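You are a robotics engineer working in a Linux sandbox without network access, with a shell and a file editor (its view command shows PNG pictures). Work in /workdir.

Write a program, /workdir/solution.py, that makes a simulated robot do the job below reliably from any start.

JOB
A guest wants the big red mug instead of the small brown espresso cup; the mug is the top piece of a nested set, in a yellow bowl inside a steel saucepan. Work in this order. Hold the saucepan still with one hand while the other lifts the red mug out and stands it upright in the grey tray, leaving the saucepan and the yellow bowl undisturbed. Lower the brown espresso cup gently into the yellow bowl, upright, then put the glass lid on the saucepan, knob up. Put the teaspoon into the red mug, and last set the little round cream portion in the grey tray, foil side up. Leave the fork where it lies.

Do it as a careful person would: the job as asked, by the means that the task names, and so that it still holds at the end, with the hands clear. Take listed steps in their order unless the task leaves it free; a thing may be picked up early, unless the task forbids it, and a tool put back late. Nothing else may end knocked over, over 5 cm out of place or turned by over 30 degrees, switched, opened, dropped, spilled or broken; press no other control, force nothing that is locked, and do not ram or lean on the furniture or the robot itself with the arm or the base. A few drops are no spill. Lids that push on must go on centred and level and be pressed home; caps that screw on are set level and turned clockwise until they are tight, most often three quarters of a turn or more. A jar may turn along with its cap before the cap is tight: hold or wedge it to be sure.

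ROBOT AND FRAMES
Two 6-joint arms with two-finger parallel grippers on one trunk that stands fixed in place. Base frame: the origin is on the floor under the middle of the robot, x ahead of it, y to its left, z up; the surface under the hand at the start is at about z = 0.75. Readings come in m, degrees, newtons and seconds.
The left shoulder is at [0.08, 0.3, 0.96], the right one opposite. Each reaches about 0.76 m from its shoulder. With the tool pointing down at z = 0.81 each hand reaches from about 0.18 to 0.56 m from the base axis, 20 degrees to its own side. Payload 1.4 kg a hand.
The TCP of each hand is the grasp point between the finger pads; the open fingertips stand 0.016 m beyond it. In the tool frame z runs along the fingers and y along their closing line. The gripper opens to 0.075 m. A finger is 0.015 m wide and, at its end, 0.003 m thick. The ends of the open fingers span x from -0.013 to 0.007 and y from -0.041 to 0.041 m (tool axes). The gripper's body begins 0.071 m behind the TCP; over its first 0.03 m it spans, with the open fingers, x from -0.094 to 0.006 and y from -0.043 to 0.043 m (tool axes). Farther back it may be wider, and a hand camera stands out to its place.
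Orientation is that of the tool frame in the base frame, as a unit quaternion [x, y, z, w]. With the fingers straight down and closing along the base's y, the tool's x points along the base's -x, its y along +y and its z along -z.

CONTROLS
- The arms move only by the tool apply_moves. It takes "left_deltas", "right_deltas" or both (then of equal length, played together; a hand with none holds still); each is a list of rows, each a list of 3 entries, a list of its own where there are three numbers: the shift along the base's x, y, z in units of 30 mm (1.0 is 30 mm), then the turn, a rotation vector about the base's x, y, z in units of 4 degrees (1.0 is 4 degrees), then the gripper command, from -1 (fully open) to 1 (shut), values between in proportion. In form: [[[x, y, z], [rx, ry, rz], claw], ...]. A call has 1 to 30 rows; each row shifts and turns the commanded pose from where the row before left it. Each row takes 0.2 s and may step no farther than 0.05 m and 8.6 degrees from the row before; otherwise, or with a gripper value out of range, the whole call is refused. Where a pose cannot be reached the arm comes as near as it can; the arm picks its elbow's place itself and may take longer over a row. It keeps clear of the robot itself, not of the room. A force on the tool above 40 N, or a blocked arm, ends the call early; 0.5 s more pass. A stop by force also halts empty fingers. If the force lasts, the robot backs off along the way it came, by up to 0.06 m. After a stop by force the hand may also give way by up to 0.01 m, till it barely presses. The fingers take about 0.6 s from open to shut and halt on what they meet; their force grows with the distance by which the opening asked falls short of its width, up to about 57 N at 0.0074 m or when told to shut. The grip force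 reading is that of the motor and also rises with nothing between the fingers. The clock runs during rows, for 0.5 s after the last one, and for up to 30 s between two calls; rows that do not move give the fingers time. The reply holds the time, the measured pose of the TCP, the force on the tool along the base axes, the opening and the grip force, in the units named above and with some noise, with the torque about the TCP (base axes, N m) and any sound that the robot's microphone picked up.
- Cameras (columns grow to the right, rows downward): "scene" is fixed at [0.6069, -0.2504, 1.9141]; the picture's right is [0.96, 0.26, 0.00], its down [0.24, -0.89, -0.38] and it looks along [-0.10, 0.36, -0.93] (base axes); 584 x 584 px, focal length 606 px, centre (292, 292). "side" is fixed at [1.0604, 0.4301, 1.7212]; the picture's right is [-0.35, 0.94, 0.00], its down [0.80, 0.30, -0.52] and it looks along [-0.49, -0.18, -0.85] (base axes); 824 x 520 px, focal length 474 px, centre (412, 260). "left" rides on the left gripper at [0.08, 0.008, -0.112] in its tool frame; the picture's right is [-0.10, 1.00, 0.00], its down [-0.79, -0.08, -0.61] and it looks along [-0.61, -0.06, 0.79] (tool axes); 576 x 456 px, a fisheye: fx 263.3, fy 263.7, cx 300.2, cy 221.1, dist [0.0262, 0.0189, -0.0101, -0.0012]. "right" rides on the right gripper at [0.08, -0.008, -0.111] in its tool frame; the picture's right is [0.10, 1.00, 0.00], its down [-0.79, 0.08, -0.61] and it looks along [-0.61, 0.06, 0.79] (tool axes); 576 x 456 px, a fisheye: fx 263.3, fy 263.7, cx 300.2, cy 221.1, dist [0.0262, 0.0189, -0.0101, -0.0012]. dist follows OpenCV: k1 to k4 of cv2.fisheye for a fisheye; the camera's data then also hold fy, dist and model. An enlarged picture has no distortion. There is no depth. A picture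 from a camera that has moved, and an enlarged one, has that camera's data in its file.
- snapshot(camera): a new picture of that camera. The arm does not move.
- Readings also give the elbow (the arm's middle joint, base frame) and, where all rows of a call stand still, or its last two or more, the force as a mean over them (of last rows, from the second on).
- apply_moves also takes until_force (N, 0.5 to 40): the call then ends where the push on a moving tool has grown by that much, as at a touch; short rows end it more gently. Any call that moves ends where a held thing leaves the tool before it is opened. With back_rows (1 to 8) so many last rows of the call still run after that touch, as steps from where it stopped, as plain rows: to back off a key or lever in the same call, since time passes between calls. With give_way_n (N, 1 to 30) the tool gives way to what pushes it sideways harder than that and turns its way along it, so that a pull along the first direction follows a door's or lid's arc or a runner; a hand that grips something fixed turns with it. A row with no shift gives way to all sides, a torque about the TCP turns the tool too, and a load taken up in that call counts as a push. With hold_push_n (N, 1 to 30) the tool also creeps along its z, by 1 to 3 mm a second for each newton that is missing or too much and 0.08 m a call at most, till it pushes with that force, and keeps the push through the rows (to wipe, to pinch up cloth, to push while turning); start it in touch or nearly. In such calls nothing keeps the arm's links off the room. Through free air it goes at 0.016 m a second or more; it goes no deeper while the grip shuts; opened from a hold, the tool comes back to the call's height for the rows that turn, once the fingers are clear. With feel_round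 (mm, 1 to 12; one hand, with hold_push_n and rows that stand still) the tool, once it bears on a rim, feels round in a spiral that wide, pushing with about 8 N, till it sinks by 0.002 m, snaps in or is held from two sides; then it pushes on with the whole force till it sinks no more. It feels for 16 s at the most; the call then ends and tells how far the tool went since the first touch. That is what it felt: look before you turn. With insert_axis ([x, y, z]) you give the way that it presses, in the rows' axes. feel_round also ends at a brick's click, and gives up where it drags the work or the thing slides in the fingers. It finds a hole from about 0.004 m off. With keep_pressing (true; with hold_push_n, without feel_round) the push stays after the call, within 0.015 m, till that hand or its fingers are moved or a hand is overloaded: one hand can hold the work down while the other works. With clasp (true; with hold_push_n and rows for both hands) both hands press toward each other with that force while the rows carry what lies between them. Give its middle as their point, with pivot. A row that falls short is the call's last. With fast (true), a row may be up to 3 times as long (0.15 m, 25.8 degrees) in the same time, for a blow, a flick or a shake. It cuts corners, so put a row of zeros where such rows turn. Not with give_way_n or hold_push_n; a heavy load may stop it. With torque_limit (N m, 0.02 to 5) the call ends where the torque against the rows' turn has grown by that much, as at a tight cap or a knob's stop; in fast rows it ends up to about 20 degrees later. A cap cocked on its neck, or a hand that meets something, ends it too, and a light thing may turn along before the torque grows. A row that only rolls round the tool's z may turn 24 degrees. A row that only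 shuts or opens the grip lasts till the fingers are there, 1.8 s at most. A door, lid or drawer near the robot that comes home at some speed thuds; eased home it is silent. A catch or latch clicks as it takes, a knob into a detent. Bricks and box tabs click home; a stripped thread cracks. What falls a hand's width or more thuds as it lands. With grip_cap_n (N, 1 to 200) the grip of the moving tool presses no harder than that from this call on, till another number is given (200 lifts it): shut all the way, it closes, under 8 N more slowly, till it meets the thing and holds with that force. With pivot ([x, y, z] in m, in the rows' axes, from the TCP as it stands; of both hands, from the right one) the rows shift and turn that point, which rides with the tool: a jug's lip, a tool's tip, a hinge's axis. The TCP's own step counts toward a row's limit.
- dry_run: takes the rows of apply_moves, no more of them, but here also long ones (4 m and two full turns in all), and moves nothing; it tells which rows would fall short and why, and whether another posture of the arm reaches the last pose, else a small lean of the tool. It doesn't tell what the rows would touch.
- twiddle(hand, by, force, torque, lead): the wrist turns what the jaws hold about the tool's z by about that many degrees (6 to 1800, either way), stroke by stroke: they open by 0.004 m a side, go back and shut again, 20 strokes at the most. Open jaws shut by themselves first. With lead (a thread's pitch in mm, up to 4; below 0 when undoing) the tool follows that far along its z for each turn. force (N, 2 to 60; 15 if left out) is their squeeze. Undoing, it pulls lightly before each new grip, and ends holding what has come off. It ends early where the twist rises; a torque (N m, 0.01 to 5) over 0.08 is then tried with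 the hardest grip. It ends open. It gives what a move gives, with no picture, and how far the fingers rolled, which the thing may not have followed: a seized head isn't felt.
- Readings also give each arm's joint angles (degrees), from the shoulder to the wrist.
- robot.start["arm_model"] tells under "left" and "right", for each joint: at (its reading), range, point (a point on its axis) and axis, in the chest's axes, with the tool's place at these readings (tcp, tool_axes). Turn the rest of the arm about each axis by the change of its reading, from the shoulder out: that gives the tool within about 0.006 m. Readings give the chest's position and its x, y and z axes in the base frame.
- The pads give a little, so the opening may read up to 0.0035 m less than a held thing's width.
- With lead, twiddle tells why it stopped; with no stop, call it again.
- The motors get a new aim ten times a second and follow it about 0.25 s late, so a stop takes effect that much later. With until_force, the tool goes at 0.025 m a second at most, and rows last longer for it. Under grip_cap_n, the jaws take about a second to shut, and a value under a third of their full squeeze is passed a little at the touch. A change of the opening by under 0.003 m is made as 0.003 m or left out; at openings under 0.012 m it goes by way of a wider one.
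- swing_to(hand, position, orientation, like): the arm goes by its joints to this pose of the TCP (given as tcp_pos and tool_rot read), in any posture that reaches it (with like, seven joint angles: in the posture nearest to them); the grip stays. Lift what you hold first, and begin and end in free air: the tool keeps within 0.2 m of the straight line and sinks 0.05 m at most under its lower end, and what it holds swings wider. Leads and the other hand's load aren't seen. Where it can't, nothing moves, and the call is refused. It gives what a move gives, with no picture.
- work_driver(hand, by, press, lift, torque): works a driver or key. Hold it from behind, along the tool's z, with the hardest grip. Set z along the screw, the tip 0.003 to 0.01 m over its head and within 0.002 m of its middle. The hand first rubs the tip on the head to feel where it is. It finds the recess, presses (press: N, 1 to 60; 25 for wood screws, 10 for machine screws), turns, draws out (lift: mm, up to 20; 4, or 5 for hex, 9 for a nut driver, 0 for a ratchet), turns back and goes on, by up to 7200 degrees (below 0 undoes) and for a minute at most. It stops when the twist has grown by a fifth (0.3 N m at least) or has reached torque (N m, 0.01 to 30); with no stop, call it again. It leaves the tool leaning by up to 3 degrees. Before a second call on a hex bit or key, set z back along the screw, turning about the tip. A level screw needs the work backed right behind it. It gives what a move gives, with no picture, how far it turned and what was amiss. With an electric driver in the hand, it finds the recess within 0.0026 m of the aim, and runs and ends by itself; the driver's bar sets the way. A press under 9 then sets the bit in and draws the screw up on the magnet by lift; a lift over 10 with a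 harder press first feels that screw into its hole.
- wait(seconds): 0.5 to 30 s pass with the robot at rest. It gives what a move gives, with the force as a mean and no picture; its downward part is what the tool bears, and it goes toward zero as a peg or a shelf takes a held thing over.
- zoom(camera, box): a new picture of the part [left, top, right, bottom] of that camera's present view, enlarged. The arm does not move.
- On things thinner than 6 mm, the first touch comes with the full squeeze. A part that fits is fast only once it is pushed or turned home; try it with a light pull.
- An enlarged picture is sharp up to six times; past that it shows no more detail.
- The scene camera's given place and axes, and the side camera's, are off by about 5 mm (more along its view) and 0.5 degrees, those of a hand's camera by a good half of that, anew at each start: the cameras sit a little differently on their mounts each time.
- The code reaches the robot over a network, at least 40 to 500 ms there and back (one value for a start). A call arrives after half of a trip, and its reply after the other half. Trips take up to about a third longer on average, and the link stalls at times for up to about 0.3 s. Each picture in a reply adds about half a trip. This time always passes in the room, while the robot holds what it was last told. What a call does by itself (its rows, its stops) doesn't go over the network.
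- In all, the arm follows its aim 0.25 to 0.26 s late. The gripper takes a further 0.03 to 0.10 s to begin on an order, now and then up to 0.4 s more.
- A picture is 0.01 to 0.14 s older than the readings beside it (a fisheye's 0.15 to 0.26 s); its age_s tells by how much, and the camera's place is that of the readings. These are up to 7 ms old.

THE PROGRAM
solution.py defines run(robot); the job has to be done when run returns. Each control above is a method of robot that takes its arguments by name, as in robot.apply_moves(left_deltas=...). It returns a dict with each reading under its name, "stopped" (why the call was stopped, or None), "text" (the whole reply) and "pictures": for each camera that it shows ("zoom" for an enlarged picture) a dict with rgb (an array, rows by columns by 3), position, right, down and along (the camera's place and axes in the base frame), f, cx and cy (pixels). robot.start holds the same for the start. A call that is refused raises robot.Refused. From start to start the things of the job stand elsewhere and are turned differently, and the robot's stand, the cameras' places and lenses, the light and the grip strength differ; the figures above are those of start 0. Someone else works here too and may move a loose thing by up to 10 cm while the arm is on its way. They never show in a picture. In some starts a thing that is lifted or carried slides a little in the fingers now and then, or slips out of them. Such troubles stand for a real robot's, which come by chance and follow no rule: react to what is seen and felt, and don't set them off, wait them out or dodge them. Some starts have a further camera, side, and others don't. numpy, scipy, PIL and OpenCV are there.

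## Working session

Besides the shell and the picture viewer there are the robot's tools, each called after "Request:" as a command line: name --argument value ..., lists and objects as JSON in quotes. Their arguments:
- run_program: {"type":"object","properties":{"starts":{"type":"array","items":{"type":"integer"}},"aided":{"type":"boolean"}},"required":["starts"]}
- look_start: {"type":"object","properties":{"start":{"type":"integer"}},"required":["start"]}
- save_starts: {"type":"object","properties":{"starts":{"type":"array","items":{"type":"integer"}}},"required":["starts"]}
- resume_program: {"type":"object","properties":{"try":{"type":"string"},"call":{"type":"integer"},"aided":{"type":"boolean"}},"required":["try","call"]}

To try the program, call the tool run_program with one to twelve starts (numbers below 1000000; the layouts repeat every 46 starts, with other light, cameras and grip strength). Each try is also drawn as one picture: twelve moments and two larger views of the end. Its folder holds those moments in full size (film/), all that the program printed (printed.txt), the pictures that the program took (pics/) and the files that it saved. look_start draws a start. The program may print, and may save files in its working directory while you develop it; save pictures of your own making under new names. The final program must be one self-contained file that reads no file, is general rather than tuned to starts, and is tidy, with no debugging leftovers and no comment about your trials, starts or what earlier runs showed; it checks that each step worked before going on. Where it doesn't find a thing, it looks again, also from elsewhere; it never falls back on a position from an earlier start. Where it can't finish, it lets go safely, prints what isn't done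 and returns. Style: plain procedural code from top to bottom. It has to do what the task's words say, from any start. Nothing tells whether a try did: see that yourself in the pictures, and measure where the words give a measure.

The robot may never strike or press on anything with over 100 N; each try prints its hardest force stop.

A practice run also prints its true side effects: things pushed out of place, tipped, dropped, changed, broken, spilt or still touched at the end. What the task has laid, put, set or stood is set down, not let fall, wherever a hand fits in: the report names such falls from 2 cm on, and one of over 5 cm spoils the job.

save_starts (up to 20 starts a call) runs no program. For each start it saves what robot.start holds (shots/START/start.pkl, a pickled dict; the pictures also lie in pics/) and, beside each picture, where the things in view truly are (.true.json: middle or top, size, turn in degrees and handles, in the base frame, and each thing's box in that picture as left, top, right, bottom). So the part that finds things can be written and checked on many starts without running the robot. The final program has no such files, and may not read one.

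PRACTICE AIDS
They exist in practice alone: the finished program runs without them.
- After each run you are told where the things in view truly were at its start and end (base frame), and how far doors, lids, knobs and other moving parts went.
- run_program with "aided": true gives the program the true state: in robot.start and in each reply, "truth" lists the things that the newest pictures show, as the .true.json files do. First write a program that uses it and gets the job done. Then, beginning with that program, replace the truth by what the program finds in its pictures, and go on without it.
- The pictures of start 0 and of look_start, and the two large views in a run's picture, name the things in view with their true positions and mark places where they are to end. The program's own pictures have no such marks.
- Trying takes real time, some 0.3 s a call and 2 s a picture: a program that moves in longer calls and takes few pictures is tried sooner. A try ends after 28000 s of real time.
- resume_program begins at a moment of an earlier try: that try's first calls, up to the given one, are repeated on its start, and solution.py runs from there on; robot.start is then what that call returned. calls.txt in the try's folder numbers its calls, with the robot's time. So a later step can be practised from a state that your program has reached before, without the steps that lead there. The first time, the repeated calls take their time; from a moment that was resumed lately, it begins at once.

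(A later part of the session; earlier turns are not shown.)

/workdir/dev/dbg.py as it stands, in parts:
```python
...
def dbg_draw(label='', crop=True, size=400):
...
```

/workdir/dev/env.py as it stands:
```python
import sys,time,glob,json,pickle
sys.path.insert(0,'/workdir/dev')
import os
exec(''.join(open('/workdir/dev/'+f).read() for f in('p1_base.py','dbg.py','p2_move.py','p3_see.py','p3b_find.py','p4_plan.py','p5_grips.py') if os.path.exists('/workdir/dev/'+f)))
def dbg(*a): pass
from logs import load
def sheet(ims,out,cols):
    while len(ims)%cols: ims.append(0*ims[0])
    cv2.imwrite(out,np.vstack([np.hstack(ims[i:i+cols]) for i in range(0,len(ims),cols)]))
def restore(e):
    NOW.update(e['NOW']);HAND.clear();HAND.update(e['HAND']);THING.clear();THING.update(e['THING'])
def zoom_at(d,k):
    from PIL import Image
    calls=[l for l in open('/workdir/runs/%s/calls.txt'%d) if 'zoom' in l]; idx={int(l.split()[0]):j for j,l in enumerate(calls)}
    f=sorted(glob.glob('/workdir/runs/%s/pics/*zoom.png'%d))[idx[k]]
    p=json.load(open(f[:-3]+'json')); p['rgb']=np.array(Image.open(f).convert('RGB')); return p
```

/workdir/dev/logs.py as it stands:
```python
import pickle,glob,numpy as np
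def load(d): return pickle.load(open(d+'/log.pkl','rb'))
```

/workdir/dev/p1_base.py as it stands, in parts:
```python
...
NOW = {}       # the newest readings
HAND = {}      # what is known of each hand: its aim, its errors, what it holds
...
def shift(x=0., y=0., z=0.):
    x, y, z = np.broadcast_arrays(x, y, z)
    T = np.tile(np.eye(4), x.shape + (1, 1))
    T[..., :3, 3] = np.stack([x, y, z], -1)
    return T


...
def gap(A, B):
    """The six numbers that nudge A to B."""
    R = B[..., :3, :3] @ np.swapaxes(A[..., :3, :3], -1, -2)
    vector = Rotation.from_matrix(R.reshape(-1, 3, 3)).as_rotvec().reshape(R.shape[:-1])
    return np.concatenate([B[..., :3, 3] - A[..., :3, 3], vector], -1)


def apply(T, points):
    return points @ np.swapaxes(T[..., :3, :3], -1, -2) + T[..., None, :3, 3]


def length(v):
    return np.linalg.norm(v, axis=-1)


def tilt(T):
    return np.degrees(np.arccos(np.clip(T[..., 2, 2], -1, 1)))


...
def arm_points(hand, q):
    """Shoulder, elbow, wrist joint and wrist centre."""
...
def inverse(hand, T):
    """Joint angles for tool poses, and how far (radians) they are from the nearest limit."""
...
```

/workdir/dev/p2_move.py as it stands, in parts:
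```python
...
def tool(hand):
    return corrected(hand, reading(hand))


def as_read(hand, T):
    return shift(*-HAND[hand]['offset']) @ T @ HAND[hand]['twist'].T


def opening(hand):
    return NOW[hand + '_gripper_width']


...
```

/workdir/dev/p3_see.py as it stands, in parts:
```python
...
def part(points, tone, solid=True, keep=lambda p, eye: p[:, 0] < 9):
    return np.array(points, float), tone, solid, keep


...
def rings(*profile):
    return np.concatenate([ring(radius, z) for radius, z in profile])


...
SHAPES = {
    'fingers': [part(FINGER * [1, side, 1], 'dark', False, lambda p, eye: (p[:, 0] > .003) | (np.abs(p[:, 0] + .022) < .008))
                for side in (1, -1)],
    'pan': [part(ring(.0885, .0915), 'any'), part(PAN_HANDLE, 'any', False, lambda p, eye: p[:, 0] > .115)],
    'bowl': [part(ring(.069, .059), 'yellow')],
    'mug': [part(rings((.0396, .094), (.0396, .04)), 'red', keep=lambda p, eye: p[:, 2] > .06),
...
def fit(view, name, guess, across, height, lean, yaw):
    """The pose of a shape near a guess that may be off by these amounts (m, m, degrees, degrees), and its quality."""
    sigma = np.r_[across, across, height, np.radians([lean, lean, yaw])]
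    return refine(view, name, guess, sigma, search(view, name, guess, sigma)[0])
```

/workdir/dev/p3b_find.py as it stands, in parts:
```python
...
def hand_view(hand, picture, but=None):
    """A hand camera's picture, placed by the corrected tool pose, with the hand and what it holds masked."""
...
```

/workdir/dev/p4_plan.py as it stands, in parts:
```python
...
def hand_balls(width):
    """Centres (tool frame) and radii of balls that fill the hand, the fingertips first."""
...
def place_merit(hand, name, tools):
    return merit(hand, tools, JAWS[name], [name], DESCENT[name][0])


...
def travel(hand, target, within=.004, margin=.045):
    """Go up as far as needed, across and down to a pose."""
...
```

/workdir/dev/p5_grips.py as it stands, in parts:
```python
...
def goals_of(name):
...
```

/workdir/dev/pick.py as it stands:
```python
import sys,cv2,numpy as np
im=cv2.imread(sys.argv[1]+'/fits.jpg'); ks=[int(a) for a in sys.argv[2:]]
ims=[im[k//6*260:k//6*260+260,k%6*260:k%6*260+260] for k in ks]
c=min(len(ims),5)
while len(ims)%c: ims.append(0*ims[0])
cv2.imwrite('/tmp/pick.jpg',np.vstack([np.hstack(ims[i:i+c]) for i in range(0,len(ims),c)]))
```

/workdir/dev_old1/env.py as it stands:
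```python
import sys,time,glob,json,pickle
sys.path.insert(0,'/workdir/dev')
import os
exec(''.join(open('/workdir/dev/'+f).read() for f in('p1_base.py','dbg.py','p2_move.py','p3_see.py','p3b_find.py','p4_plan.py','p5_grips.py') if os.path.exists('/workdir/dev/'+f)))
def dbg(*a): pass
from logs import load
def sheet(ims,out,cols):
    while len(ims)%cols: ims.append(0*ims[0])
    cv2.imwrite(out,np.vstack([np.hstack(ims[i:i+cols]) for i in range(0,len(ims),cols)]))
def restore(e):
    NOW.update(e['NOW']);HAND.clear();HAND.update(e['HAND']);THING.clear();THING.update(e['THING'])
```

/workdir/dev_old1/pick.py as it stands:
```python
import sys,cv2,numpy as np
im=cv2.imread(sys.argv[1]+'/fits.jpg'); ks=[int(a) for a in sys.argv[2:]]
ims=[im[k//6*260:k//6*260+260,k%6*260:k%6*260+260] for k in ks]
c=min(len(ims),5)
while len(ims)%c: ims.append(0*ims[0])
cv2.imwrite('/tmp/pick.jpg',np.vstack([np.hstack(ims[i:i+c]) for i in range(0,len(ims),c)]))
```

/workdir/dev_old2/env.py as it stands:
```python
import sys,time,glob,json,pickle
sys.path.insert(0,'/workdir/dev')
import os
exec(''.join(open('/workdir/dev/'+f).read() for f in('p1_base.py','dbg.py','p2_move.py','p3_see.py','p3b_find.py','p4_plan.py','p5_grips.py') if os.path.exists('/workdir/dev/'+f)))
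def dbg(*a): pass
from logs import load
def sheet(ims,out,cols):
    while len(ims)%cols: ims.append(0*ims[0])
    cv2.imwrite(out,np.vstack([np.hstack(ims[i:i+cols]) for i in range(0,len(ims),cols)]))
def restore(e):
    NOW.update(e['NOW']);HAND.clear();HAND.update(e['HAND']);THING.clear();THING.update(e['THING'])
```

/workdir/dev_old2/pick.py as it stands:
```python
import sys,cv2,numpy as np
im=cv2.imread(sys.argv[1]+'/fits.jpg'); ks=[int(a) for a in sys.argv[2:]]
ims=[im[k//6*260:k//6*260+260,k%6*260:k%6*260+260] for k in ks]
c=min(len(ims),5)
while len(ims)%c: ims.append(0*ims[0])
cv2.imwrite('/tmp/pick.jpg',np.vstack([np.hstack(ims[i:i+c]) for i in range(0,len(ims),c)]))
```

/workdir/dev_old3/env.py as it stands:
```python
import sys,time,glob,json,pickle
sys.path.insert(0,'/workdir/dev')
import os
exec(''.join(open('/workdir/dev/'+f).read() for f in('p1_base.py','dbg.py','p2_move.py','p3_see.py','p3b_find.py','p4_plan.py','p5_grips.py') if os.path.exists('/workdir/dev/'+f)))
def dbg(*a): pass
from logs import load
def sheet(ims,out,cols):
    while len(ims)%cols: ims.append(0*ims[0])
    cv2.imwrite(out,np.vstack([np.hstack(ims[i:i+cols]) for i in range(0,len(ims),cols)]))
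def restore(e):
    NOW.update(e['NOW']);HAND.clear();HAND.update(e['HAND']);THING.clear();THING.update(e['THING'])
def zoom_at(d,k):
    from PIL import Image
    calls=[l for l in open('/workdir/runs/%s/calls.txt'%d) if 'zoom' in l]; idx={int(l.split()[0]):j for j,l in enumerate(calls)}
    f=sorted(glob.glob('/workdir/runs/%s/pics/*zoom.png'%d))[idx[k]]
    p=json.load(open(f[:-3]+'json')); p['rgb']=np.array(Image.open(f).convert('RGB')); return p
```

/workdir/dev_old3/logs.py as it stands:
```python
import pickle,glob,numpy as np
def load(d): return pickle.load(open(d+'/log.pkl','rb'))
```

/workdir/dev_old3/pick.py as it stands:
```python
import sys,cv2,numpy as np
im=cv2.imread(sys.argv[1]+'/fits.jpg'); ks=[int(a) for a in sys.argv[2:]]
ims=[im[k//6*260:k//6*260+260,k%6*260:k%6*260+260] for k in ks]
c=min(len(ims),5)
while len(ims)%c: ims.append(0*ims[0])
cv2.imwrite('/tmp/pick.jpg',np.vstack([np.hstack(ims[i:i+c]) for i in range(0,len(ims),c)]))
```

```bash
cd /workdir; grep -m1 -B22 "TROUBLE" runs/024_start33/dbg.txt | grep -v "LOOK s" | cut -c1-165 | tail -16; python3 dev/show.py runs/024_start{36,10,3,1,22,28,4} | cut -c1-700
```

```text
[53 96s]  drive r 2 at [0.513 0.172 0.863] miss [ 1.5 -0.1  2.5] [ 0.2  0.  -0.1] bias [2. 0. 0.] elb 38 F [-5.6, -6.5, -0.8] 
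[54 97s]  drive r 2 at [0.516 0.173 0.869] miss [-2.1 -0.8 -2.8] [-0.2  0.1  0.1] bias [3. 0. 3.] elb 36 F [-3.1, -3.2, 0.7] 
[55 98s]  drive r 2 at [0.514 0.171 0.859] miss [0.7 1.8 6.6] [ 0.3 -0.5 -0. ] bias [ 1. -1.  0.] elb 37 F [4.5, 5.2, -0.8] 
[56 98s] LOOK r mug doubt 0.004 q 0.68 [1.4 0.3 1.3] [-0.8  1.1 -0. ] offset [ -4.  -9. -14.] #16
[57 100s]  drive r 4 at [0.515 0.173 0.864] miss [-0.7 -0.8  1.9] [-0.3  0.3 -0.1] bias [2. 0. 0.] elb 31 F [-6.3, -6.5, -0.2] 
[58 101s]  drive r 2 at [0.516 0.172 0.866] miss [-1.7 -0.1 -0.1] [-0.   0.1  0.1] bias [ 1. -0.  2.] elb 30 F [3.5, 5.2, -0.3] 
[59 102s]  drive r 2 at [0.515 0.171 0.866] miss [-0.3  1.9  0.3] [ 0.4 -0.4  0.2] bias [-1. -1.  2.] elb 30 F [5.9, 5.6, -1.2] 
[60 103s] jaws right 0 0.0078 53.2
[61 105s]  drive r 6 at [0.514 0.172 0.881] miss [-1.3 -0.4 -3.8] [-0.1  0.5  0. ] bias [2. 0. 0.] elb 29 F [7.9, 8.9, -1.7] 
[62 107s]  drive r 7 at [0.512 0.171 0.9  ] miss [0.4 0.4 4.8] [ 0.4 -0.1  0.1] bias [ 0. -0. -3.] elb 22 F [-5.5, -5.5, -3.9] 
[63 111s]  drive r 14 at [0.494 0.149 0.963] miss [-2.1  0.9  2.5] [0.6 0.2 0.3] bias [1. 0. 1.] elb 35 F [0.6, 1.8, -3.1] 
[64 111s] HOLD r mug doubt 0.004 q 0.76 [ 1.4  0.4 -0. ] [ 0.5 -1.1 -0. ] offset [ -7. -10. -16.] #17
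[64 111s] put mug value 0.84 [ 0.407 -0.121  0.753] [ 18.  13. 126.  -7. -14. -11.]
[64 111s] travel right height 1.046 space 0.046
[65 114s] !! stopped in row 9 (right hand): the held thing left the tool; the commanded pose is now the measured one ['stopped in row 9 (right hand): the held thing 
[65 114s] TROUBLE stopped in row 9 (right hand): the held thing left the tool; the commanded pose is now the measured one
## 024_start36Traceback (most recent call last):
  File "/workdir/dev/show.py", line 27, in <module>
    if w=='touched' and not lvl and abs(float(b.split()[-1]))<6: continue
                                        ~~~~~^^^^^^^^^^^^^^^
ValueError: could not convert string to float: '2.9]'
```

```bash
cd /workdir; sed -i 's/abs(float(b.split()\[-1\]))<6/abs(float(b.split()[2]))<7/' dev/show.py; python3 dev/show.py runs/024_start{36,10,3,1,22,28,4} | cut -c1-600; grep -E "^ *6[45] " runs/024_start33/calls.txt | cut -c1-600; grep -E "grip r" runs/024_start33/dbg.txt; ls runs/024_start33/film
```

```text
## 024_start36
L s mug d8 q.93 9,-1,0/-10,2,179 #2; 
=mug[19 16s] H r mug d4 q.72 7,-2,-0/-3,-3,0 #18; put mug value .17 [.533 -.212 .753] [2. 29. 104. -2. -16. -7.]; mug true 7 vs 0; touched early 8.2 [-2.0, -.6, 2.9]; L s mug d8 q.93 4,-2,-8/-0,2,0 #25;  mug [.55 -.222 .754] y134 t0 | bowl [.547 .134 .753] y165 t22; 
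=cup[87 167s] cup true 0 vs 0; touched early 8.7 [-5.6, .8, 4.8]; L s cup d8 q.98 7,-1,-9/-7,-8,-0 #47;  cup [.544 .146 .762] y140 t13; 
=lid[130 252s]  lid [.744 .358 .75] y55 t0; 
=lid[159 309s] lid true 0 vs 0; touched early 7.9 [-3.4, 1.0, 2.8]; lid off [2.8 -2.6 .];  lid [.553 .128 .839] y24 t2;  lid [.551 .128 .836] y24 t0 | cup [.544 .143 .762] y139 t12 | bowl [.547 .132 .753] y165 t20; 
=spoon[199 389s] touched early -13.1 [-4.1, -.5, 9.0]; put spoon value .25 [.552 -.221 .834] [-45. 64. 50. -6. 6. -1.]; H l spoon d3 q.53 8,0,-11/-5,-3,-0 #86; L l mug d5 q.86 3,12,9/2,-0,0 #87; spoon true 82 vs 87; mouth .55;  spoon [.561 -.235 .815] y141 t69; 
=cream[252 490s] put cream value .28 [.496 -.273 .753] [-6. 51. 68. 63. -12. 80.]; cream true 3 vs 0; L s cream d8 q.29 0,-0,0/0,-0,0 #107;+++++++++++++++++++++++++++ TROUBLE[340] cream is nowhere to be seen; mouth .55;  cream [.5 -.282 .753] y-117 t0; 
=cream[341 583s] TROUBLE[341] not all that step needs has been found; L s cream d8 q.31 2,0,0/0,-0,0 #141;+++++++++++ mouth .55; END 641
## 024_start10
L s mug d8 q.98 10,6,0/10,4,-179 #2; 
=mug[19 16s] put mug value .28 [.444 -.257 .753] [2. 11. 126. -4. 1. 2.]; mug true 3 vs 0;  mug [.44 -.265 .754] y150 t0 | bowl [.544 .133 .754] y-173 t14; 
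=cup[86 155s] cup true 2 vs 1;  cup [.54 .141 .766] y148 t6; 
=lid[127 232s] lid true 0 vs 0; lid off [.6 .3 .];  lid [.551 .131 .837] y1 t0; 
=spoon[176 315s] touched early -12.5 [-2.7, .1, 5.9]; TROUBLE[198] spoon is not between fingers; L s spoon d8 q.81 -7,2,0/0,-0,4 #76;  spoon [.44 .36 .75] y-113 t0; 
=spoon[209 367s] touched early -13.6 [3.0, 2.6, 5.8]; H l spoon d3 q.23 0,-0,-1/-1,-1,0 #85; L l mug d5 q.41 -0,4,-4/-0,-0,0 #86; spoon true 81 vs 80; mouth .37;  spoon [.457 -.28 .817] y148 t72; 
=cream[267 467s] cream true 2 vs 0; mouth .37;  cream [.371 -.309 .753] y13 t0; END 544
## 024_start3

=mug[19 15s] L r mug d4 q.65 4,8,-1/-0,1,-0 #15; mug true 4 vs 2;  mug [.548 -.096 .754] y141 t0 | bowl [.549 .134 .754] y173 t18; 
=cup[84 144s] cup true 0 vs 1; touched early 7.2 [-2.4, .6, 4.8]; L s cup d8 q.89 2,-6,-7/-7,-3,0 #46;  cup [.545 .148 .763] y145 t7; 
=lid[132 225s] !![149] row 17 (left hand): held thing left tool; L s lid d8 q.88 25,1,3/0,0,-0 #57;  lid [.77 .317 .75] y29 t0; 
=lid[162 276s] lid true 2 vs 0; lid off [3.7 -.9 .];  lid [.553 .129 .839] y-1 t2;  lid [.55 .13 .836] y-1 t0; 
=spoon[209 354s] touched early -14.4 [3.7, -3.0, 9.8]; H l spoon d3 q.34 -2,1,-1/-0,-1,-0 #87; spoon true 72 vs 71; mouth .28;  spoon [.557 -.108 .812] y134 t65; 
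=cream[259 438s] cream true 1 vs 1; L s cream d8 q.97 -1,-7,1/-0,0,0 #107; mouth .29;  cream [.5 -.157 .753] y-46 t0; END 509
## 024_start1
L s mug d8 q.86 7,-4,0/-8,3,180 #2; 
=mug[19 15s] choose mug [('right', (.04))]; grip right mug value .04 [42. 71. 33. 7. 9. -7.]; grip right mug value .24 [43. 69. 37. 3. 10. -6.]; H r mug d4 q.70 9,2,-9/-0,1,0 #17; L r mug d6 q.43 -5,-5,0/1,-2,0 #22; mug true 14 vs 1; L s mug d8 q.83 13,-9,-3/-1,1,-0 #24;  mug [.483 -.171 .754] y142 t0 | bowl [.596 .184 .754] y177 t13; 
=cup[90 148s] cup true 0 vs 1; touched early 7.4 [-3.7, 1.4, 2.2]; L s cup d8 q.93 2,-2,-7/-4,-4,-0 #46;  cup [.594 .187 .766] y124 t8; 
=lid[135 221s] L l lid d14 q.47 -4,-59,3/5,-2,-0 #49; TROUBLE[140] left hand does not see lid where it was; L s lid d8 q.07 3,-15,0/0,-0,-0 #53;  lid [.775 .313 .75] y179 t0; 
=lid[153 250s] lid true 0 vs 0; touched early 8.5 [-5.9, 2.2, 2.4]; lid off [6. -2.7 .];  lid [.605 .177 .839] y148 t2 | pan [.603 .178 .75] y-180 t0; lid off [1.6 .7 .];  lid [.601 .181 .841] y148 t0;  lid [.603 .179 .836] y148 t0 | cup [.597 .185 .766] y124 t9 | bowl [.6 .182 .754] y177 t13; 
=spoon[206 334s] touched early -13.8 [-1.5, .9, 7.4]; H l spoon d3 q.37 1,-1,-6/-2,-0,2 #84; L l mug d5 q.91 1,0,8/1,-0,0 #85; spoon true 71 vs 70; mouth .30;  spoon [.499 -.178 .814] y151 t65; 
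=cream[260 419s] put cream value .16 [.411 -.198 .753] [15. 25. 112. 21. -5. -12.]; cream true 2 vs 1; L s cream d8 q.85 -8,-13,-1/-0,1,-0 #104; mouth .29;  tray [.465 -.163 .75] y53 t0 | cream [.399 -.199 .753] y137 t0; END 492
## 024_start22
L s mug d8 q.84 9,-3,0/-10,1,179 #2; 
=mug[19 16s] H r mug d4 q.73 7,0,-0/-2,-3,-0 #17; put mug value .19 [.479 -.252 .753] [5. 15. 127. -14. 11. 12.]; mug true 7 vs 1; touched early 7.5 [-3.1, -.9, 4.9]; L s mug d8 q.87 2,-7,-8/-0,3,-0 #24;  mug [.498 -.251 .754] y105 t0 | bowl [.547 .133 .753] y179 t21; 
=cup[86 152s] L l cup d4 q.11 5,-2,5/-0,-0,-0 #32; TROUBLE[94] left hand does not see cup where it was; L s cup d8 q.09 16,-2,0/0,0,0 #37;  cup [.349 .445 .75] y31 t0; 
=cup[107 185s] put cup value -.21 [.534 .134 .767] [-23. 55. 47. 69. -24. -70.]; cup true 1 vs 0;  cup [.528 .142 .763] y68 t8; 
=lid[153 267s] lid true 1 vs 0; lid off [.8 -.1 .];  lid [.551 .129 .837] y-27 t1; 
=spoon[197 343s] choose spoon [('left', (-8.68)), ('right', (-8.62))]; touched early -16.3 [.2, -1.5, 15.3]; spoon true 4 vs 3; L s spoon d8 q.84 1,-8,2/0,0,1 #88;  spoon [.321 .336 .75] y101 t0; 
=spoon[245 424s] touched early -14.3 [-1.7, -.5, 10.2]; H l spoon d4 q.84 -4,-0,-0/0,-7,-3 #93; H l spoon d3 q.41 1,-1,-1/0,-3,1 #97; L l mug d5 q.75 2,1,10/-2,-2,0 #98; spoon true 82 vs 78; mouth .51;  spoon [.5 -.269 .816] y100 t75; 
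=cream[300 520s] cream true 1 vs 2; L s cream d8 q.77 -2,-7,3/-0,1,0 #117; mouth .50;  cream [.422 -.286 .753] y-65 t0; END 600
## 024_start28
L s mug d8 q.93 11,1,0/10,1,-179 #2; L s lid d8 q.77 1,11,0/-0,0,0 #4; 
=mug[19 15s] choose mug [('right', (.32))]; put mug value -.21 [.54 -.306 .753] [-2. 26. 109. -5. 11. 10.]; mug true 4 vs 2;  mug [.553 -.309 .754] y120 t0 | bowl [.545 .134 .754] y-177 t14; 
=cup[89 148s] cup true 0 vs 0; touched early 10.5 [.8, -.3, 6.3]; L s cup d8 q.97 2,-4,-10/-5,-6,-0 #46;  cup [.542 .135 .765] y132 t10; 
=lid[129 216s] lid true 0 vs 1; lid off [1.4 -1.7 .];  lid [.551 .13 .837] y-122 t1; 
=spoon[171 284s] choose spoon [('left', (-.09)), ('right', (-8.62))]; touched early -11.2 [-2.4, -.1, 13.0]; spoon true 5 vs 2;  spoon [.327 .015 .75] y158 t0; 
=spoon[219 359s] touched early -14.1 [.3, .2, 4.4]; H r spoon d3 q.38 -0,-0,0/0,1,0 #86; spoon true 81 vs 80; mouth .28;  spoon [.573 -.303 .816] y-164 t69; 
=cream[270 436s] choose cream [('left', (-8.94)), ('right', (-.05))]; grip right cream value -.05 [56. 36. 112. -11. -24. -23.]; grip right cream value -.07 [54. 36. 116. -17. -28. -22.]; put cream value -.33 [.503 -.376 .753] [-9. 33. 119. -23. 2. 1.]; cream true 2 vs 1; mouth .28;  cream [.504 -.374 .753] y-120 t0; END 514
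## 024_start4
L s lid d8 q.87 10,2,0/-0,-0,0 #4; 
=mug[19 16s] L s mug d8 q.97 5,8,0/-4,-2,-0 #12; H r mug d4 q.82 8,0,-0/-0,-3,-0 #17; mug true 1 vs 1;  mug [.476 -.17 .754] y137 t0 | bowl [.546 .133 .754] y173 t16; 
=cup[87 152s] cup true 0 vs 0; touched early 8.8 [4.3, -1.9, 7.2]; L s cup d8 q.91 -0,6,-9/2,-1,0 #46;  cup [.542 .14 .764] y122 t9; 
=lid[132 234s] lid true 0 vs 0; lid off [5.7 -1.3 .];  lid [.555 .129 .838] y-49 t1 | pan [.553 .129 .75] y-180 t0; lid off [2.5 1.2 .];  lid [.552 .131 .84] y-49 t1;  lid [.553 .129 .836] y-49 t0 | cup [.545 .139 .764] y121 t10 | bowl [.55 .132 .754] y172 t17; 
=spoon[184 322s] choose spoon [('left', (-.42)), ('right', (-8.62))]; H l spoon d4 q.83 11,0,-11/1,1,-1 #71; spoon true 7 vs 1; touched early -13.1 [-.8, -.9, 5.2]; L s spoon d8 q.83 -2,4,13/-0,-0,1 #78;  spoon [.413 .27 .75] y-98 t0; 
=spoon[230 400s] L l spoon d4 q.79 -4,7,-3/-1,0,-1 #80; touched early -10.7 [-2.9, .3, 3.7]; H l spoon d3 q.34 1,-1,3/3,0,-0 #87; L l mug d5 q.88 1,-1,12/0,-1,0 #88; spoon true 80 vs 80; mouth .53;  spoon [.487 -.188 .816] y128 t70; 
=cream[281 488s] put cream value .26 [.426 -.237 .753] [-2. 37. 95. 49. -12. 89.]; cream true 7 vs 1; mouth .53;  cream [.423 -.227 .753] y-88 t0; END 564
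64 111.1 s snapshot
65 113.7 s apply_moves
[38 61s] grip right mug value 1.30 [ 46.  60.  40.  29.  -4. -12.]
[46 85s] grip right mug value 1.37 [ 47.  59.  41.  27.  -1. -13.]
00_0s.png
01_19s.png
02_27s.png
03_55s.png
04_83s.png
05_111s.png
06_136s.png
07_170s.png
08_201s.png
09_245s.png
10_301s.png
11_369s.png
```

```bash
cd /workdir; cat > /tmp/s3.py <<'E'
exec(open('/workdir/dev/env.py').read())
ims=[]
for d,ks in (('024_start33',[0]),('024_start1',[0,-1]),('024_start4',[0])):
    L=[e for e in load('/workdir/runs/'+d) if e['kind']=='look' and e['name']=='mug' and e['doubt']<0]
    for k in ks:
        im=np.asarray(L[k]['pic']['rgb'])[...,::-1][20:320,150:450]
        ims.append(im.copy())
sheet(ims,'/tmp/a.jpg',4)
for d in sorted(glob.glob('/workdir/runs/02[24]_*')):
    L=[e for e in load(d) if e['kind']=='look' and e['name']=='mug' and e['doubt']<0]; o=d[-11:]
    for e in L[:1]+L[-1:]:
        restore(e); h='right'; G=np.linalg.inv(e['found'])@tool(h); z=G[:3,2]; y=G[:3,1]; p=G[:3,3]; rad=p*[1,1,0]/length(p[:2])
        o+=' | tcp r%.0f z%.0f ar%.0f pitch%.0f yaw%.0f roll%.0f w%.1f f%.0f'%(length(p[:2])*1e3,p[2]*1e3,np.degrees(np.arctan2(p[1],p[0]))%360,np.degrees(np.arccos(-z[2])),np.degrees(np.arcsin(z@rad/length(z[:2]))),np.degrees(np.arcsin(y[2]*np.sign(y@rad))),opening(h)*1e3,NOW['right_grasp_force'])
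    print(o)
E
python3 /tmp/s3.py; cat runs/024_start33/calls.txt | sed -n 63,67p
```

```text
022_start10 | tcp r37 z84 ar116 pitch51 yaw-6 roll-3 w8.3 f59 | tcp r37 z84 ar116 pitch51 yaw-6 roll-3 w8.3 f59
022_start22 | tcp r37 z86 ar128 pitch54 yaw-3 roll-2 w8.4 f51 | tcp r37 z85 ar127 pitch54 yaw-4 roll-2 w8.4 f49
022_start25 | tcp r35 z82 ar117 pitch50 yaw-4 roll-2 w8.2 f54 | tcp r35 z81 ar119 pitch48 yaw-3 roll-1 w8.0 f54
022_start28
022_start33 | tcp r37 z87 ar120 pitch52 yaw-9 roll2 w7.1 f53 | tcp r38 z85 ar119 pitch52 yaw-10 roll1 w7.1 f53
022_start36
/022_start4 | tcp r35 z84 ar118 pitch51 yaw-3 roll-1 w8.2 f60 | tcp r36 z84 ar118 pitch51 yaw-4 roll-1 w8.2 f59
022_start42 | tcp r35 z86 ar117 pitch51 yaw-2 roll0 w7.3 f51 | tcp r35 z89 ar117 pitch49 yaw-2 roll2 w7.3 f51
/024_start1 | tcp r37 z94 ar102 pitch70 yaw-17 roll0 w9.0 f52 | tcp r37 z92 ar104 pitch68 yaw-16 roll-1 w8.6 f52
024_start10 | tcp r34 z81 ar122 pitch46 yaw1 roll-0 w9.0 f59 | tcp r36 z81 ar122 pitch46 yaw1 roll-0 w9.0 f60
024_start22 | tcp r37 z82 ar120 pitch53 yaw-12 roll-3 w7.3 f50 | tcp r37 z80 ar122 pitch51 yaw-11 roll-4 w7.3 f50
024_start28 | tcp r35 z78 ar123 pitch51 yaw-7 roll-0 w10.7 f58 | tcp r35 z78 ar126 pitch49 yaw-4 roll0 w10.6 f58
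/024_start3 | tcp r36 z81 ar129 pitch50 yaw-3 roll-2 w8.4 f60 | tcp r35 z82 ar129 pitch51 yaw-1 roll-1 w8.3 f60
024_start33 | tcp r36 z83 ar137 pitch50 yaw-3 roll-1 w7.8 f53 | tcp r36 z83 ar137 pitch50 yaw-3 roll-1 w7.8 f53
024_start36 | tcp r36 z81 ar124 pitch51 yaw-10 roll-5 w7.3 f51 | tcp r37 z81 ar122 pitch52 yaw-12 roll-5 w7.3 f52
/024_start4 | tcp r34 z83 ar125 pitch53 yaw-7 roll-2 w8.7 f59 | tcp r35 z85 ar127 pitch53 yaw-4 roll-1 w8.7 f59
63 110.8 s apply_moves
64 111.1 s snapshot
65 113.7 s apply_moves
66 114.9 s wait
67 116.0 s wait
```

View /tmp/a.jpg

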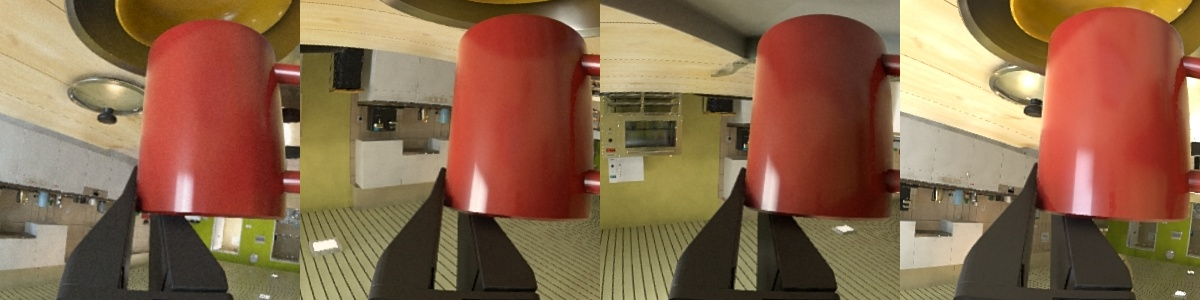

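```bash
cd /workdir; cat > /tmp/s4.py <<'E'
exec(open('/workdir/dev/env.py').read())
for d in sorted(glob.glob('/workdir/runs/02[0-4]_*')):
    try: L=[e for e in load(d) if e['kind']=='look' and e['doubt']<0 and e['name']!='spoon']
    except Exception as x: continue
    o=''; prev=None
    for e in L:
        if prev and prev['name']==e['name'] and e['call']-prev['call']<12 and e['quality']>.5 and prev['quality']>.5:
            g=gap(e['guess'],e['found'])
            if length(g[:3])>.0045 or length(g[3:])>.07: o+=' %s@%d %s/%s'%(e['name'],e['call'],np.round(g[:3]*1e3),np.round(np.degrees(g[3:])))
        elif prev and prev['name']==e['name'] and e['call']-prev['call']<12 and e['quality']<=.5: o+=' %s@%d q%.2f'%(e['name'],e['call'],e['quality'])
        prev=e
    if o: print(d[14:],o.replace('. ',' ').replace('  ',' '))
E
python3 /tmp/s4.py | cut -c1-300; grep -h -B3 "left the tool" runs/02[01]*/dbg.txt runs/022_start36/dbg.txt | grep -v TROUBLE | cut -c1-110 | grep -v "^--" | head -24
```

```text
021_start19  cream@379 [-1 -2 -0.]/[-6 3 -0.]
021_start25  mug@62 q0.50
021_start5  mug@71 [6 3 2.]/[ 2 -3 0.] lid@167 [-1 8 2.]/[ 7 -2 -0.] lid@170 [-3 4 0.]/[ 3 -0 -0.]
[208 386s]  drive l 2 at [0.492 0.4   0.769] miss [-0.6  0.5 -0.9] [0.2 0.2 0.3] bias [-20.   4. -30.] elb 66 
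[209 387s]  drive l 6 at [0.493 0.4   0.768] miss [-0.7  0.  -8. ] [-0.1  0.2  0. ] bias [-20.   4. -30.] elb 
[210 389s] jaws left 0 0.0138 58.2
[211 390s] !! stopped in row 2 (left hand): the held thing left the tool; the commanded pose is now the measur
[244 444s]  drive l 2 at [0.516 0.396 0.769] miss [-2.6  1.  -0.9] [ 0.   0.7 -0.2] bias [-10.   3.  -8.] elb 
[245 445s]  drive l 2 at [0.515 0.396 0.769] miss [-2.3  0.9 -0.8] [ 0.1  0.3 -0.1] bias [-13.   4.  -9.] elb 
[246 447s]  drive l 6 at [0.516 0.397 0.768] miss [-1.  -0.5 -7.8] [0.  0.2 0.2] bias [-15.   5. -10.] elb 61 
[247 449s] !! stopped in row 1 (left hand): the held thing left the tool; the commanded pose is now the measur
[280 504s]  drive l 3 at [0.523 0.398 0.77 ] miss [ 0.7 -0.3 -1.6] [-0.3  2.1 -0. ] bias [-29.   2. -30.] elb 
[281 506s]  drive l 6 at [0.524 0.399 0.769] miss [-0.8 -1.3 -8.1] [-0.3  1.5 -0.1] bias [-28.   2. -30.] elb 
[282 507s] jaws left 0 0.0134 59.6
[283 508s] !! stopped in row 3 (left hand): the held thing left the tool; the commanded pose is now the measur
[233 398s] HOLD l spoon doubt 0.003 q 0.89 [1.1 1.2 1. ] [ 2.4  1.4 -0.7] offset [8. 5. 3.] #81
[233 398s] LOOK l mug doubt 0.014 q 0.95 [  4.7 -18.3  23. ] [-5.1  0.5 -0. ] offset [8. 5. 3.] #82
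[233 398s] travel left height 0.987 space 0.036
[234 402s] !! stopped in row 5 (left hand): the held thing left the tool; the commanded pose is now the measur
[53 101s]  drive r 2 at [0.556 0.106 0.866] miss [ 0.2 -1.3 -2.2] [ 0.2  0.2 -0. ] bias [-1.  2.  2.] elb 38 F
[54 102s] jaws right 0 0.0078 52.1
[55 105s]  drive r 6 at [0.557 0.106 0.876] miss [-0.7  0.3  1.8] [ 0.2 -0.3 -0. ] bias [3. 1. 1.] elb 36 F [-
[56 108s] !! stopped in row 8 (right hand): the held thing left the tool; the commanded pose is now the measur
```

```bash
cd /workdir; python3 dev/pick.py runs/024_start36 107 141 $(grep "LOOK s cream" runs/024_start36/dbg.txt | tail -1 | sed 's/.*#//'); cp /tmp/pick.jpg /tmp/p1.jpg; grep "LOOK s cream" runs/024_start36/dbg.txt | tail -1; grep -B22 -m1 "TROUBLE the spoon" runs/024_start10/dbg.txt | grep -E "LOOK|touched|jaws|grip" | cut -c1-150;  python3 dev/pick.py runs/024_start10 $(grep -B32 -m1 "TROUBLE the spoon" runs/024_start10/dbg.txt | grep "LOOK l" | tail -2 | sed 's/.*#//'); python3 -c "
import cv2,numpy as np; cv2.imwrite('/tmp/a.jpg',np.hstack([cv2.imread('/tmp/p1.jpg'),cv2.imread('/tmp/pick.jpg')]))"
```

```text
[368 641s] LOOK s cream doubt 0.008 q 0.69 [-1.   0.4  0. ] [0.1 0.3 0. ] offset [-5.  9. -1.] #154
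[180 329s] LOOK l spoon doubt 0.014 q 0.79 [  6.4  -0.9 -16.6] [ 0.2  0.1 -3.5] offset [ 11.  16. -13.] #67
[181 331s] jaws left 0.03 0.0298 0.0
[181 331s] grip left spoon value 1.32 [ 15.  55.  61.  69.   2. -45.]
[183 334s] LOOK l spoon doubt 0.004 q 0.76 [-5.6  5.7 -2.5] [-0.  -0.   0.5] offset [ 3. 18.  4.] #68
[185 338s] LOOK l spoon doubt 0.004 q 0.83 [-2.4  3.4  0.9] [-0.4  0.   0.7] offset [ 8. 12.  6.] #69
[191 345s] touched early -12.5 [-2.7, 0.1, 5.9]
[193 347s] LOOK l spoon doubt 0.008 q 0.89 [-0.5  1.7 -0. ] [-0.   0.  -1.2] offset [11.  8.  2.] #70
[197 352s] touched early 1.9 [0.2, -0.4, 1.2]
[198 354s] jaws left 0 0.0 45.4
```

View /tmp/a.jpg

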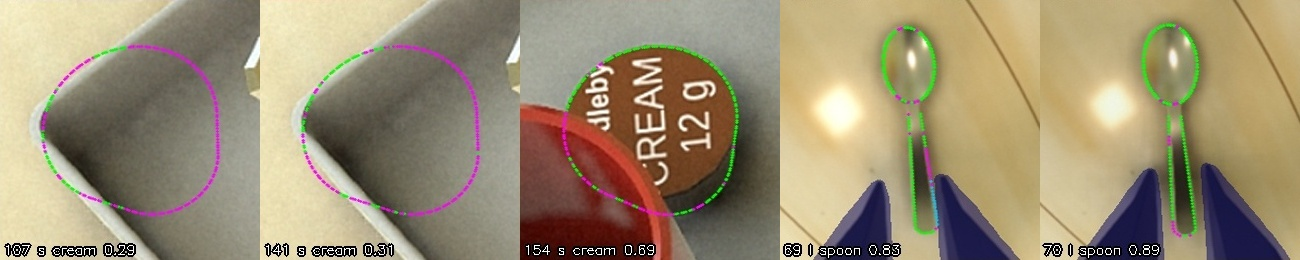

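```bash
cd /workdir; cat > /tmp/t10.py <<'E'
exec(open('/workdir/dev/env.py').read()); exec(open('/workdir/dev/p6_job.py').read())
E=[]
for d in sorted(glob.glob('/workdir/runs/024_*')):
    L=[e for e in load(d) if e['kind']=='look' and e['name']=='mug' and e['doubt']<0]; E+=[(d[-2:],L[-1])]
for prof in ([(.0396,.0)],[(.0396,.008),(.038,.003),(.034,0)],[(.0396,.014),(.037,.005),(.031,0)],[(.0396,.02),(.036,.006),(.028,0)]):
    SHAPES['mug']=[part(rings((.0396,.094),*prof),'red')]; o=''; ims=[]
    for d,e in E:
        restore(e); f,q=fit(hand_view('right',e['pic'],'mug'),'mug',e['guess'],.005,.005,7,0); ims.append(dbg_draw(d,size=150))
        o+=' %s:q%.2f t%.0f z%.0f'%(d,q,tilt(f),(np.linalg.inv(f)@tool('right'))[2,3]*1e3)
    print(prof[-1],o)
    if len(prof)>1 and prof[0][1]==.008: sheet(ims,'/tmp/a.jpg',8)
E
python3 /tmp/t10.py; grep "tilts mug" runs/024*/dbg.txt | sed 's/.*start\([0-9]*\).*true/\1/' | tr '\n' ';'
```

```text
(0.0396, 0.0)  t1:q0.67 t9 z89 10:q0.88 t1 z82 22:q0.65 t2 z79 28:q0.76 t5 z80 t3:q0.81 t2 z83 33:q0.74 t2 z85 36:q0.71 t2 z80 t4:q0.81 t1 z85
(0.034, 0)  t1:q0.67 t4 z91 10:q0.61 t3 z85 22:q0.59 t5 z84 28:q0.60 t3 z82 t3:q0.76 t1 z88 33:q0.64 t4 z86 36:q0.76 t8 z90 t4:q0.62 t3 z88
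(0.031, 0)  t1:q0.65 t2 z92 10:q0.48 t4 z85 22:q0.60 t7 z85 28:q0.58 t7 z84 t3:q0.71 t1 z91 33:q0.65 t9 z88 36:q0.60 t6 z86 t4:q0.69 t0 z93
(0.028, 0)  t1:q0.62 t2 z92 10:q0.51 t3 z84 22:q0.59 t8 z86 28:q0.59 t2 z88 t3:q0.64 t4 z92 33:q0.61 t11 z89 36:q0.69 t3 z92 t4:q0.66 t1 z95
1 14 believed 1;10 3 believed 0;22 7 believed 1;28 4 believed 2;3 4 believed 2;36 7 believed 0;4 1 believed 1;
```

View /tmp/a.jpg

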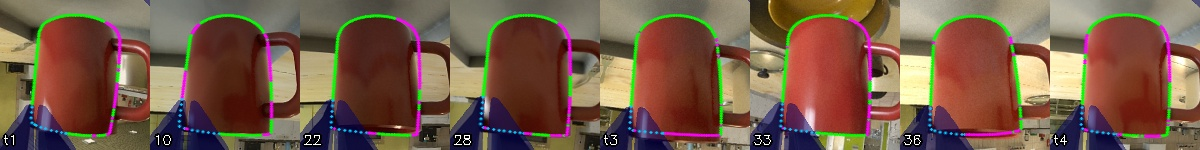

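```bash
cd /workdir; cat > /tmp/s5.py <<'E'
exec(open('/workdir/dev/env.py').read())
L=[e for e in load('/workdir/runs/024_start33') if e['kind']=='look' and e['name']=='pan' and e['hand']=='scene']
a=zoom_at('024_start33',L[-1]['call'])['rgb'][142:442,200:584,::-1]
cv2.imwrite('/tmp/a.jpg',a)
E
python3 /tmp/s5.py; grep truth runs/024_start33/dbg.txt | cut -c1-200
```

```text
[122 135s] truth  | mug [0.526 0.171 0.765] y168 t57 | bowl [0.503 0.183 0.753] y176 t22
```

View /tmp/a.jpg

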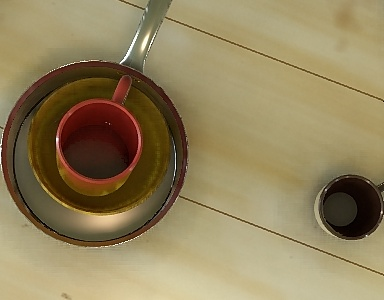

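```bash
cd /workdir; cat > /tmp/s5.py <<'E'
exec(open('/workdir/dev/env.py').read())
L=[e for e in load('/workdir/runs/024_start33') if e['kind']=='look' and e['name']=='mug' and e['hand']=='scene' and e['call']>66]
cv2.imwrite('/tmp/a.jpg',cv2.resize(zoom_at('024_start33',L[0]['call'])['rgb'][...,::-1],(360,360),interpolation=cv2.INTER_AREA)); print([(e['call'],round(float(e['quality']),2)) for e in L[:6]])
E
python3 /tmp/s5.py
```

```text
[(73, 0.38), (75, 0.34), (76, 0.34), (77, 0.32), (79, 0.13), (80, 0.14)]
```

View /tmp/a.jpg

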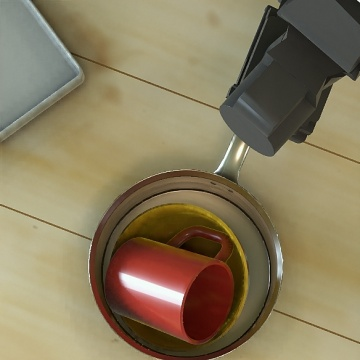

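```bash
cd /workdir; cat > /tmp/s6.py <<'E'
exec(open('/workdir/dev/env.py').read()); exec(open('/workdir/dev/p6_job.py').read())
for d in ('024_start33','024_start28','024_start4'):
    e=[e for e in load('/workdir/runs/'+d) if e['kind']=='look' and e['name']=='mug' and e['doubt']<0][0]; restore(e)
    HAND['right']['grip']=np.linalg.inv(e['found'])@tool('right')
    paths=[]; drive=lambda h,p,**k: paths.append(p); settle=lambda *a: None
    G,c=goals_of('mug'); v=place_merit('right','mug',G@HAND['right']['grip'])-c; travel('right',shift(z=.075)@G[v.argmax()]@HAND['right']['grip'])
    P=paths[0][:14]; M=P@np.linalg.inv(HAND['right']['grip'])
    pts=apply(M,np.array([(.078,0,.035),(.078,0,.07),(.06,0,.02),(.06,0,.08)]))
    C,R=hand_balls(.022); C=apply(tool('left'),C); arm=arm_points('left',inverse('left',tool('left'))[0]); C=np.r_[C,arm[2:]]; R=np.r_[R,.045,.045]
    print(d,'left',tool('left')[:3,3],np.degrees(inverse('left',tool('left'))[0]).round(),'wrist',arm[3]); print(' dist',np.round((length(pts[:,:,None]-C)-R).min((1,2))*1e3)); print(' x',np.round(pts[:,0,0]*1e3),'elb',np.degrees(inverse('right',as_read('right',P))[0][:,2]).round())
E
python3 /tmp/s6.py; for s in 22 1 36; do echo $s; cat runs/02[0-2]_start$s/printed.txt | grep -E "see|moved|left the" | head -2| cut -c1-80; done
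```

```text
024_start33 left [0.267 0.179 0.836] [-20.   4. 122.  45.   9. -22.] wrist [0.297 0.214 1.002]
 dist [32. 32. 33. 34. 40. 48. 54. 56. 57. 59. 62. 67. 73. 80.]
 x [388. 386. 384. 380. 377. 374. 372. 372. 372. 373. 374. 376. 378. 381.] elb [35. 34. 32. 29. 26. 22. 19. 17. 18. 19. 21. 23. 27. 31.]
024_start28 left [0.32  0.13  0.836] [-28.   9. 117.  35.   3. -31.] wrist [0.318 0.165 1.004]
 dist [ 48.  47.  47.  47.  48.  51.  54.  59.  64.  71.  80.  89.  99. 111.]
 x [443. 441. 440. 441. 442. 444. 447. 451. 455. 460. 466. 472. 478. 484.] elb [19. 18. 18. 18. 18. 19. 19. 20. 22. 23. 26. 28. 31. 34.]
024_start4 left [0.36  0.121 0.839] [-33.   5. 129.   6. -12. -32.] wrist [0.288 0.155 0.992]
 dist [ 57.  57.  56.  57.  58.  60.  62.  66.  72.  79.  87.  96. 106. 116.]
 x [453. 451. 450. 450. 451. 452. 454. 455. 458. 460. 462. 464. 465. 465.] elb [27. 24. 22. 22. 23. 24. 26. 29. 32. 37. 41. 46. 50. 55.]
22
Trouble: the left hand does not see the lid where it was
Trouble: stopped in row 5 (left hand): the held thing left the tool; the command
1
Trouble: the right hand does not see the mug where it was
Trouble: the left hand does not see the pan where it was
36
Trouble: stopped in row 8 (right hand): the held thing left the tool; the comman
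```

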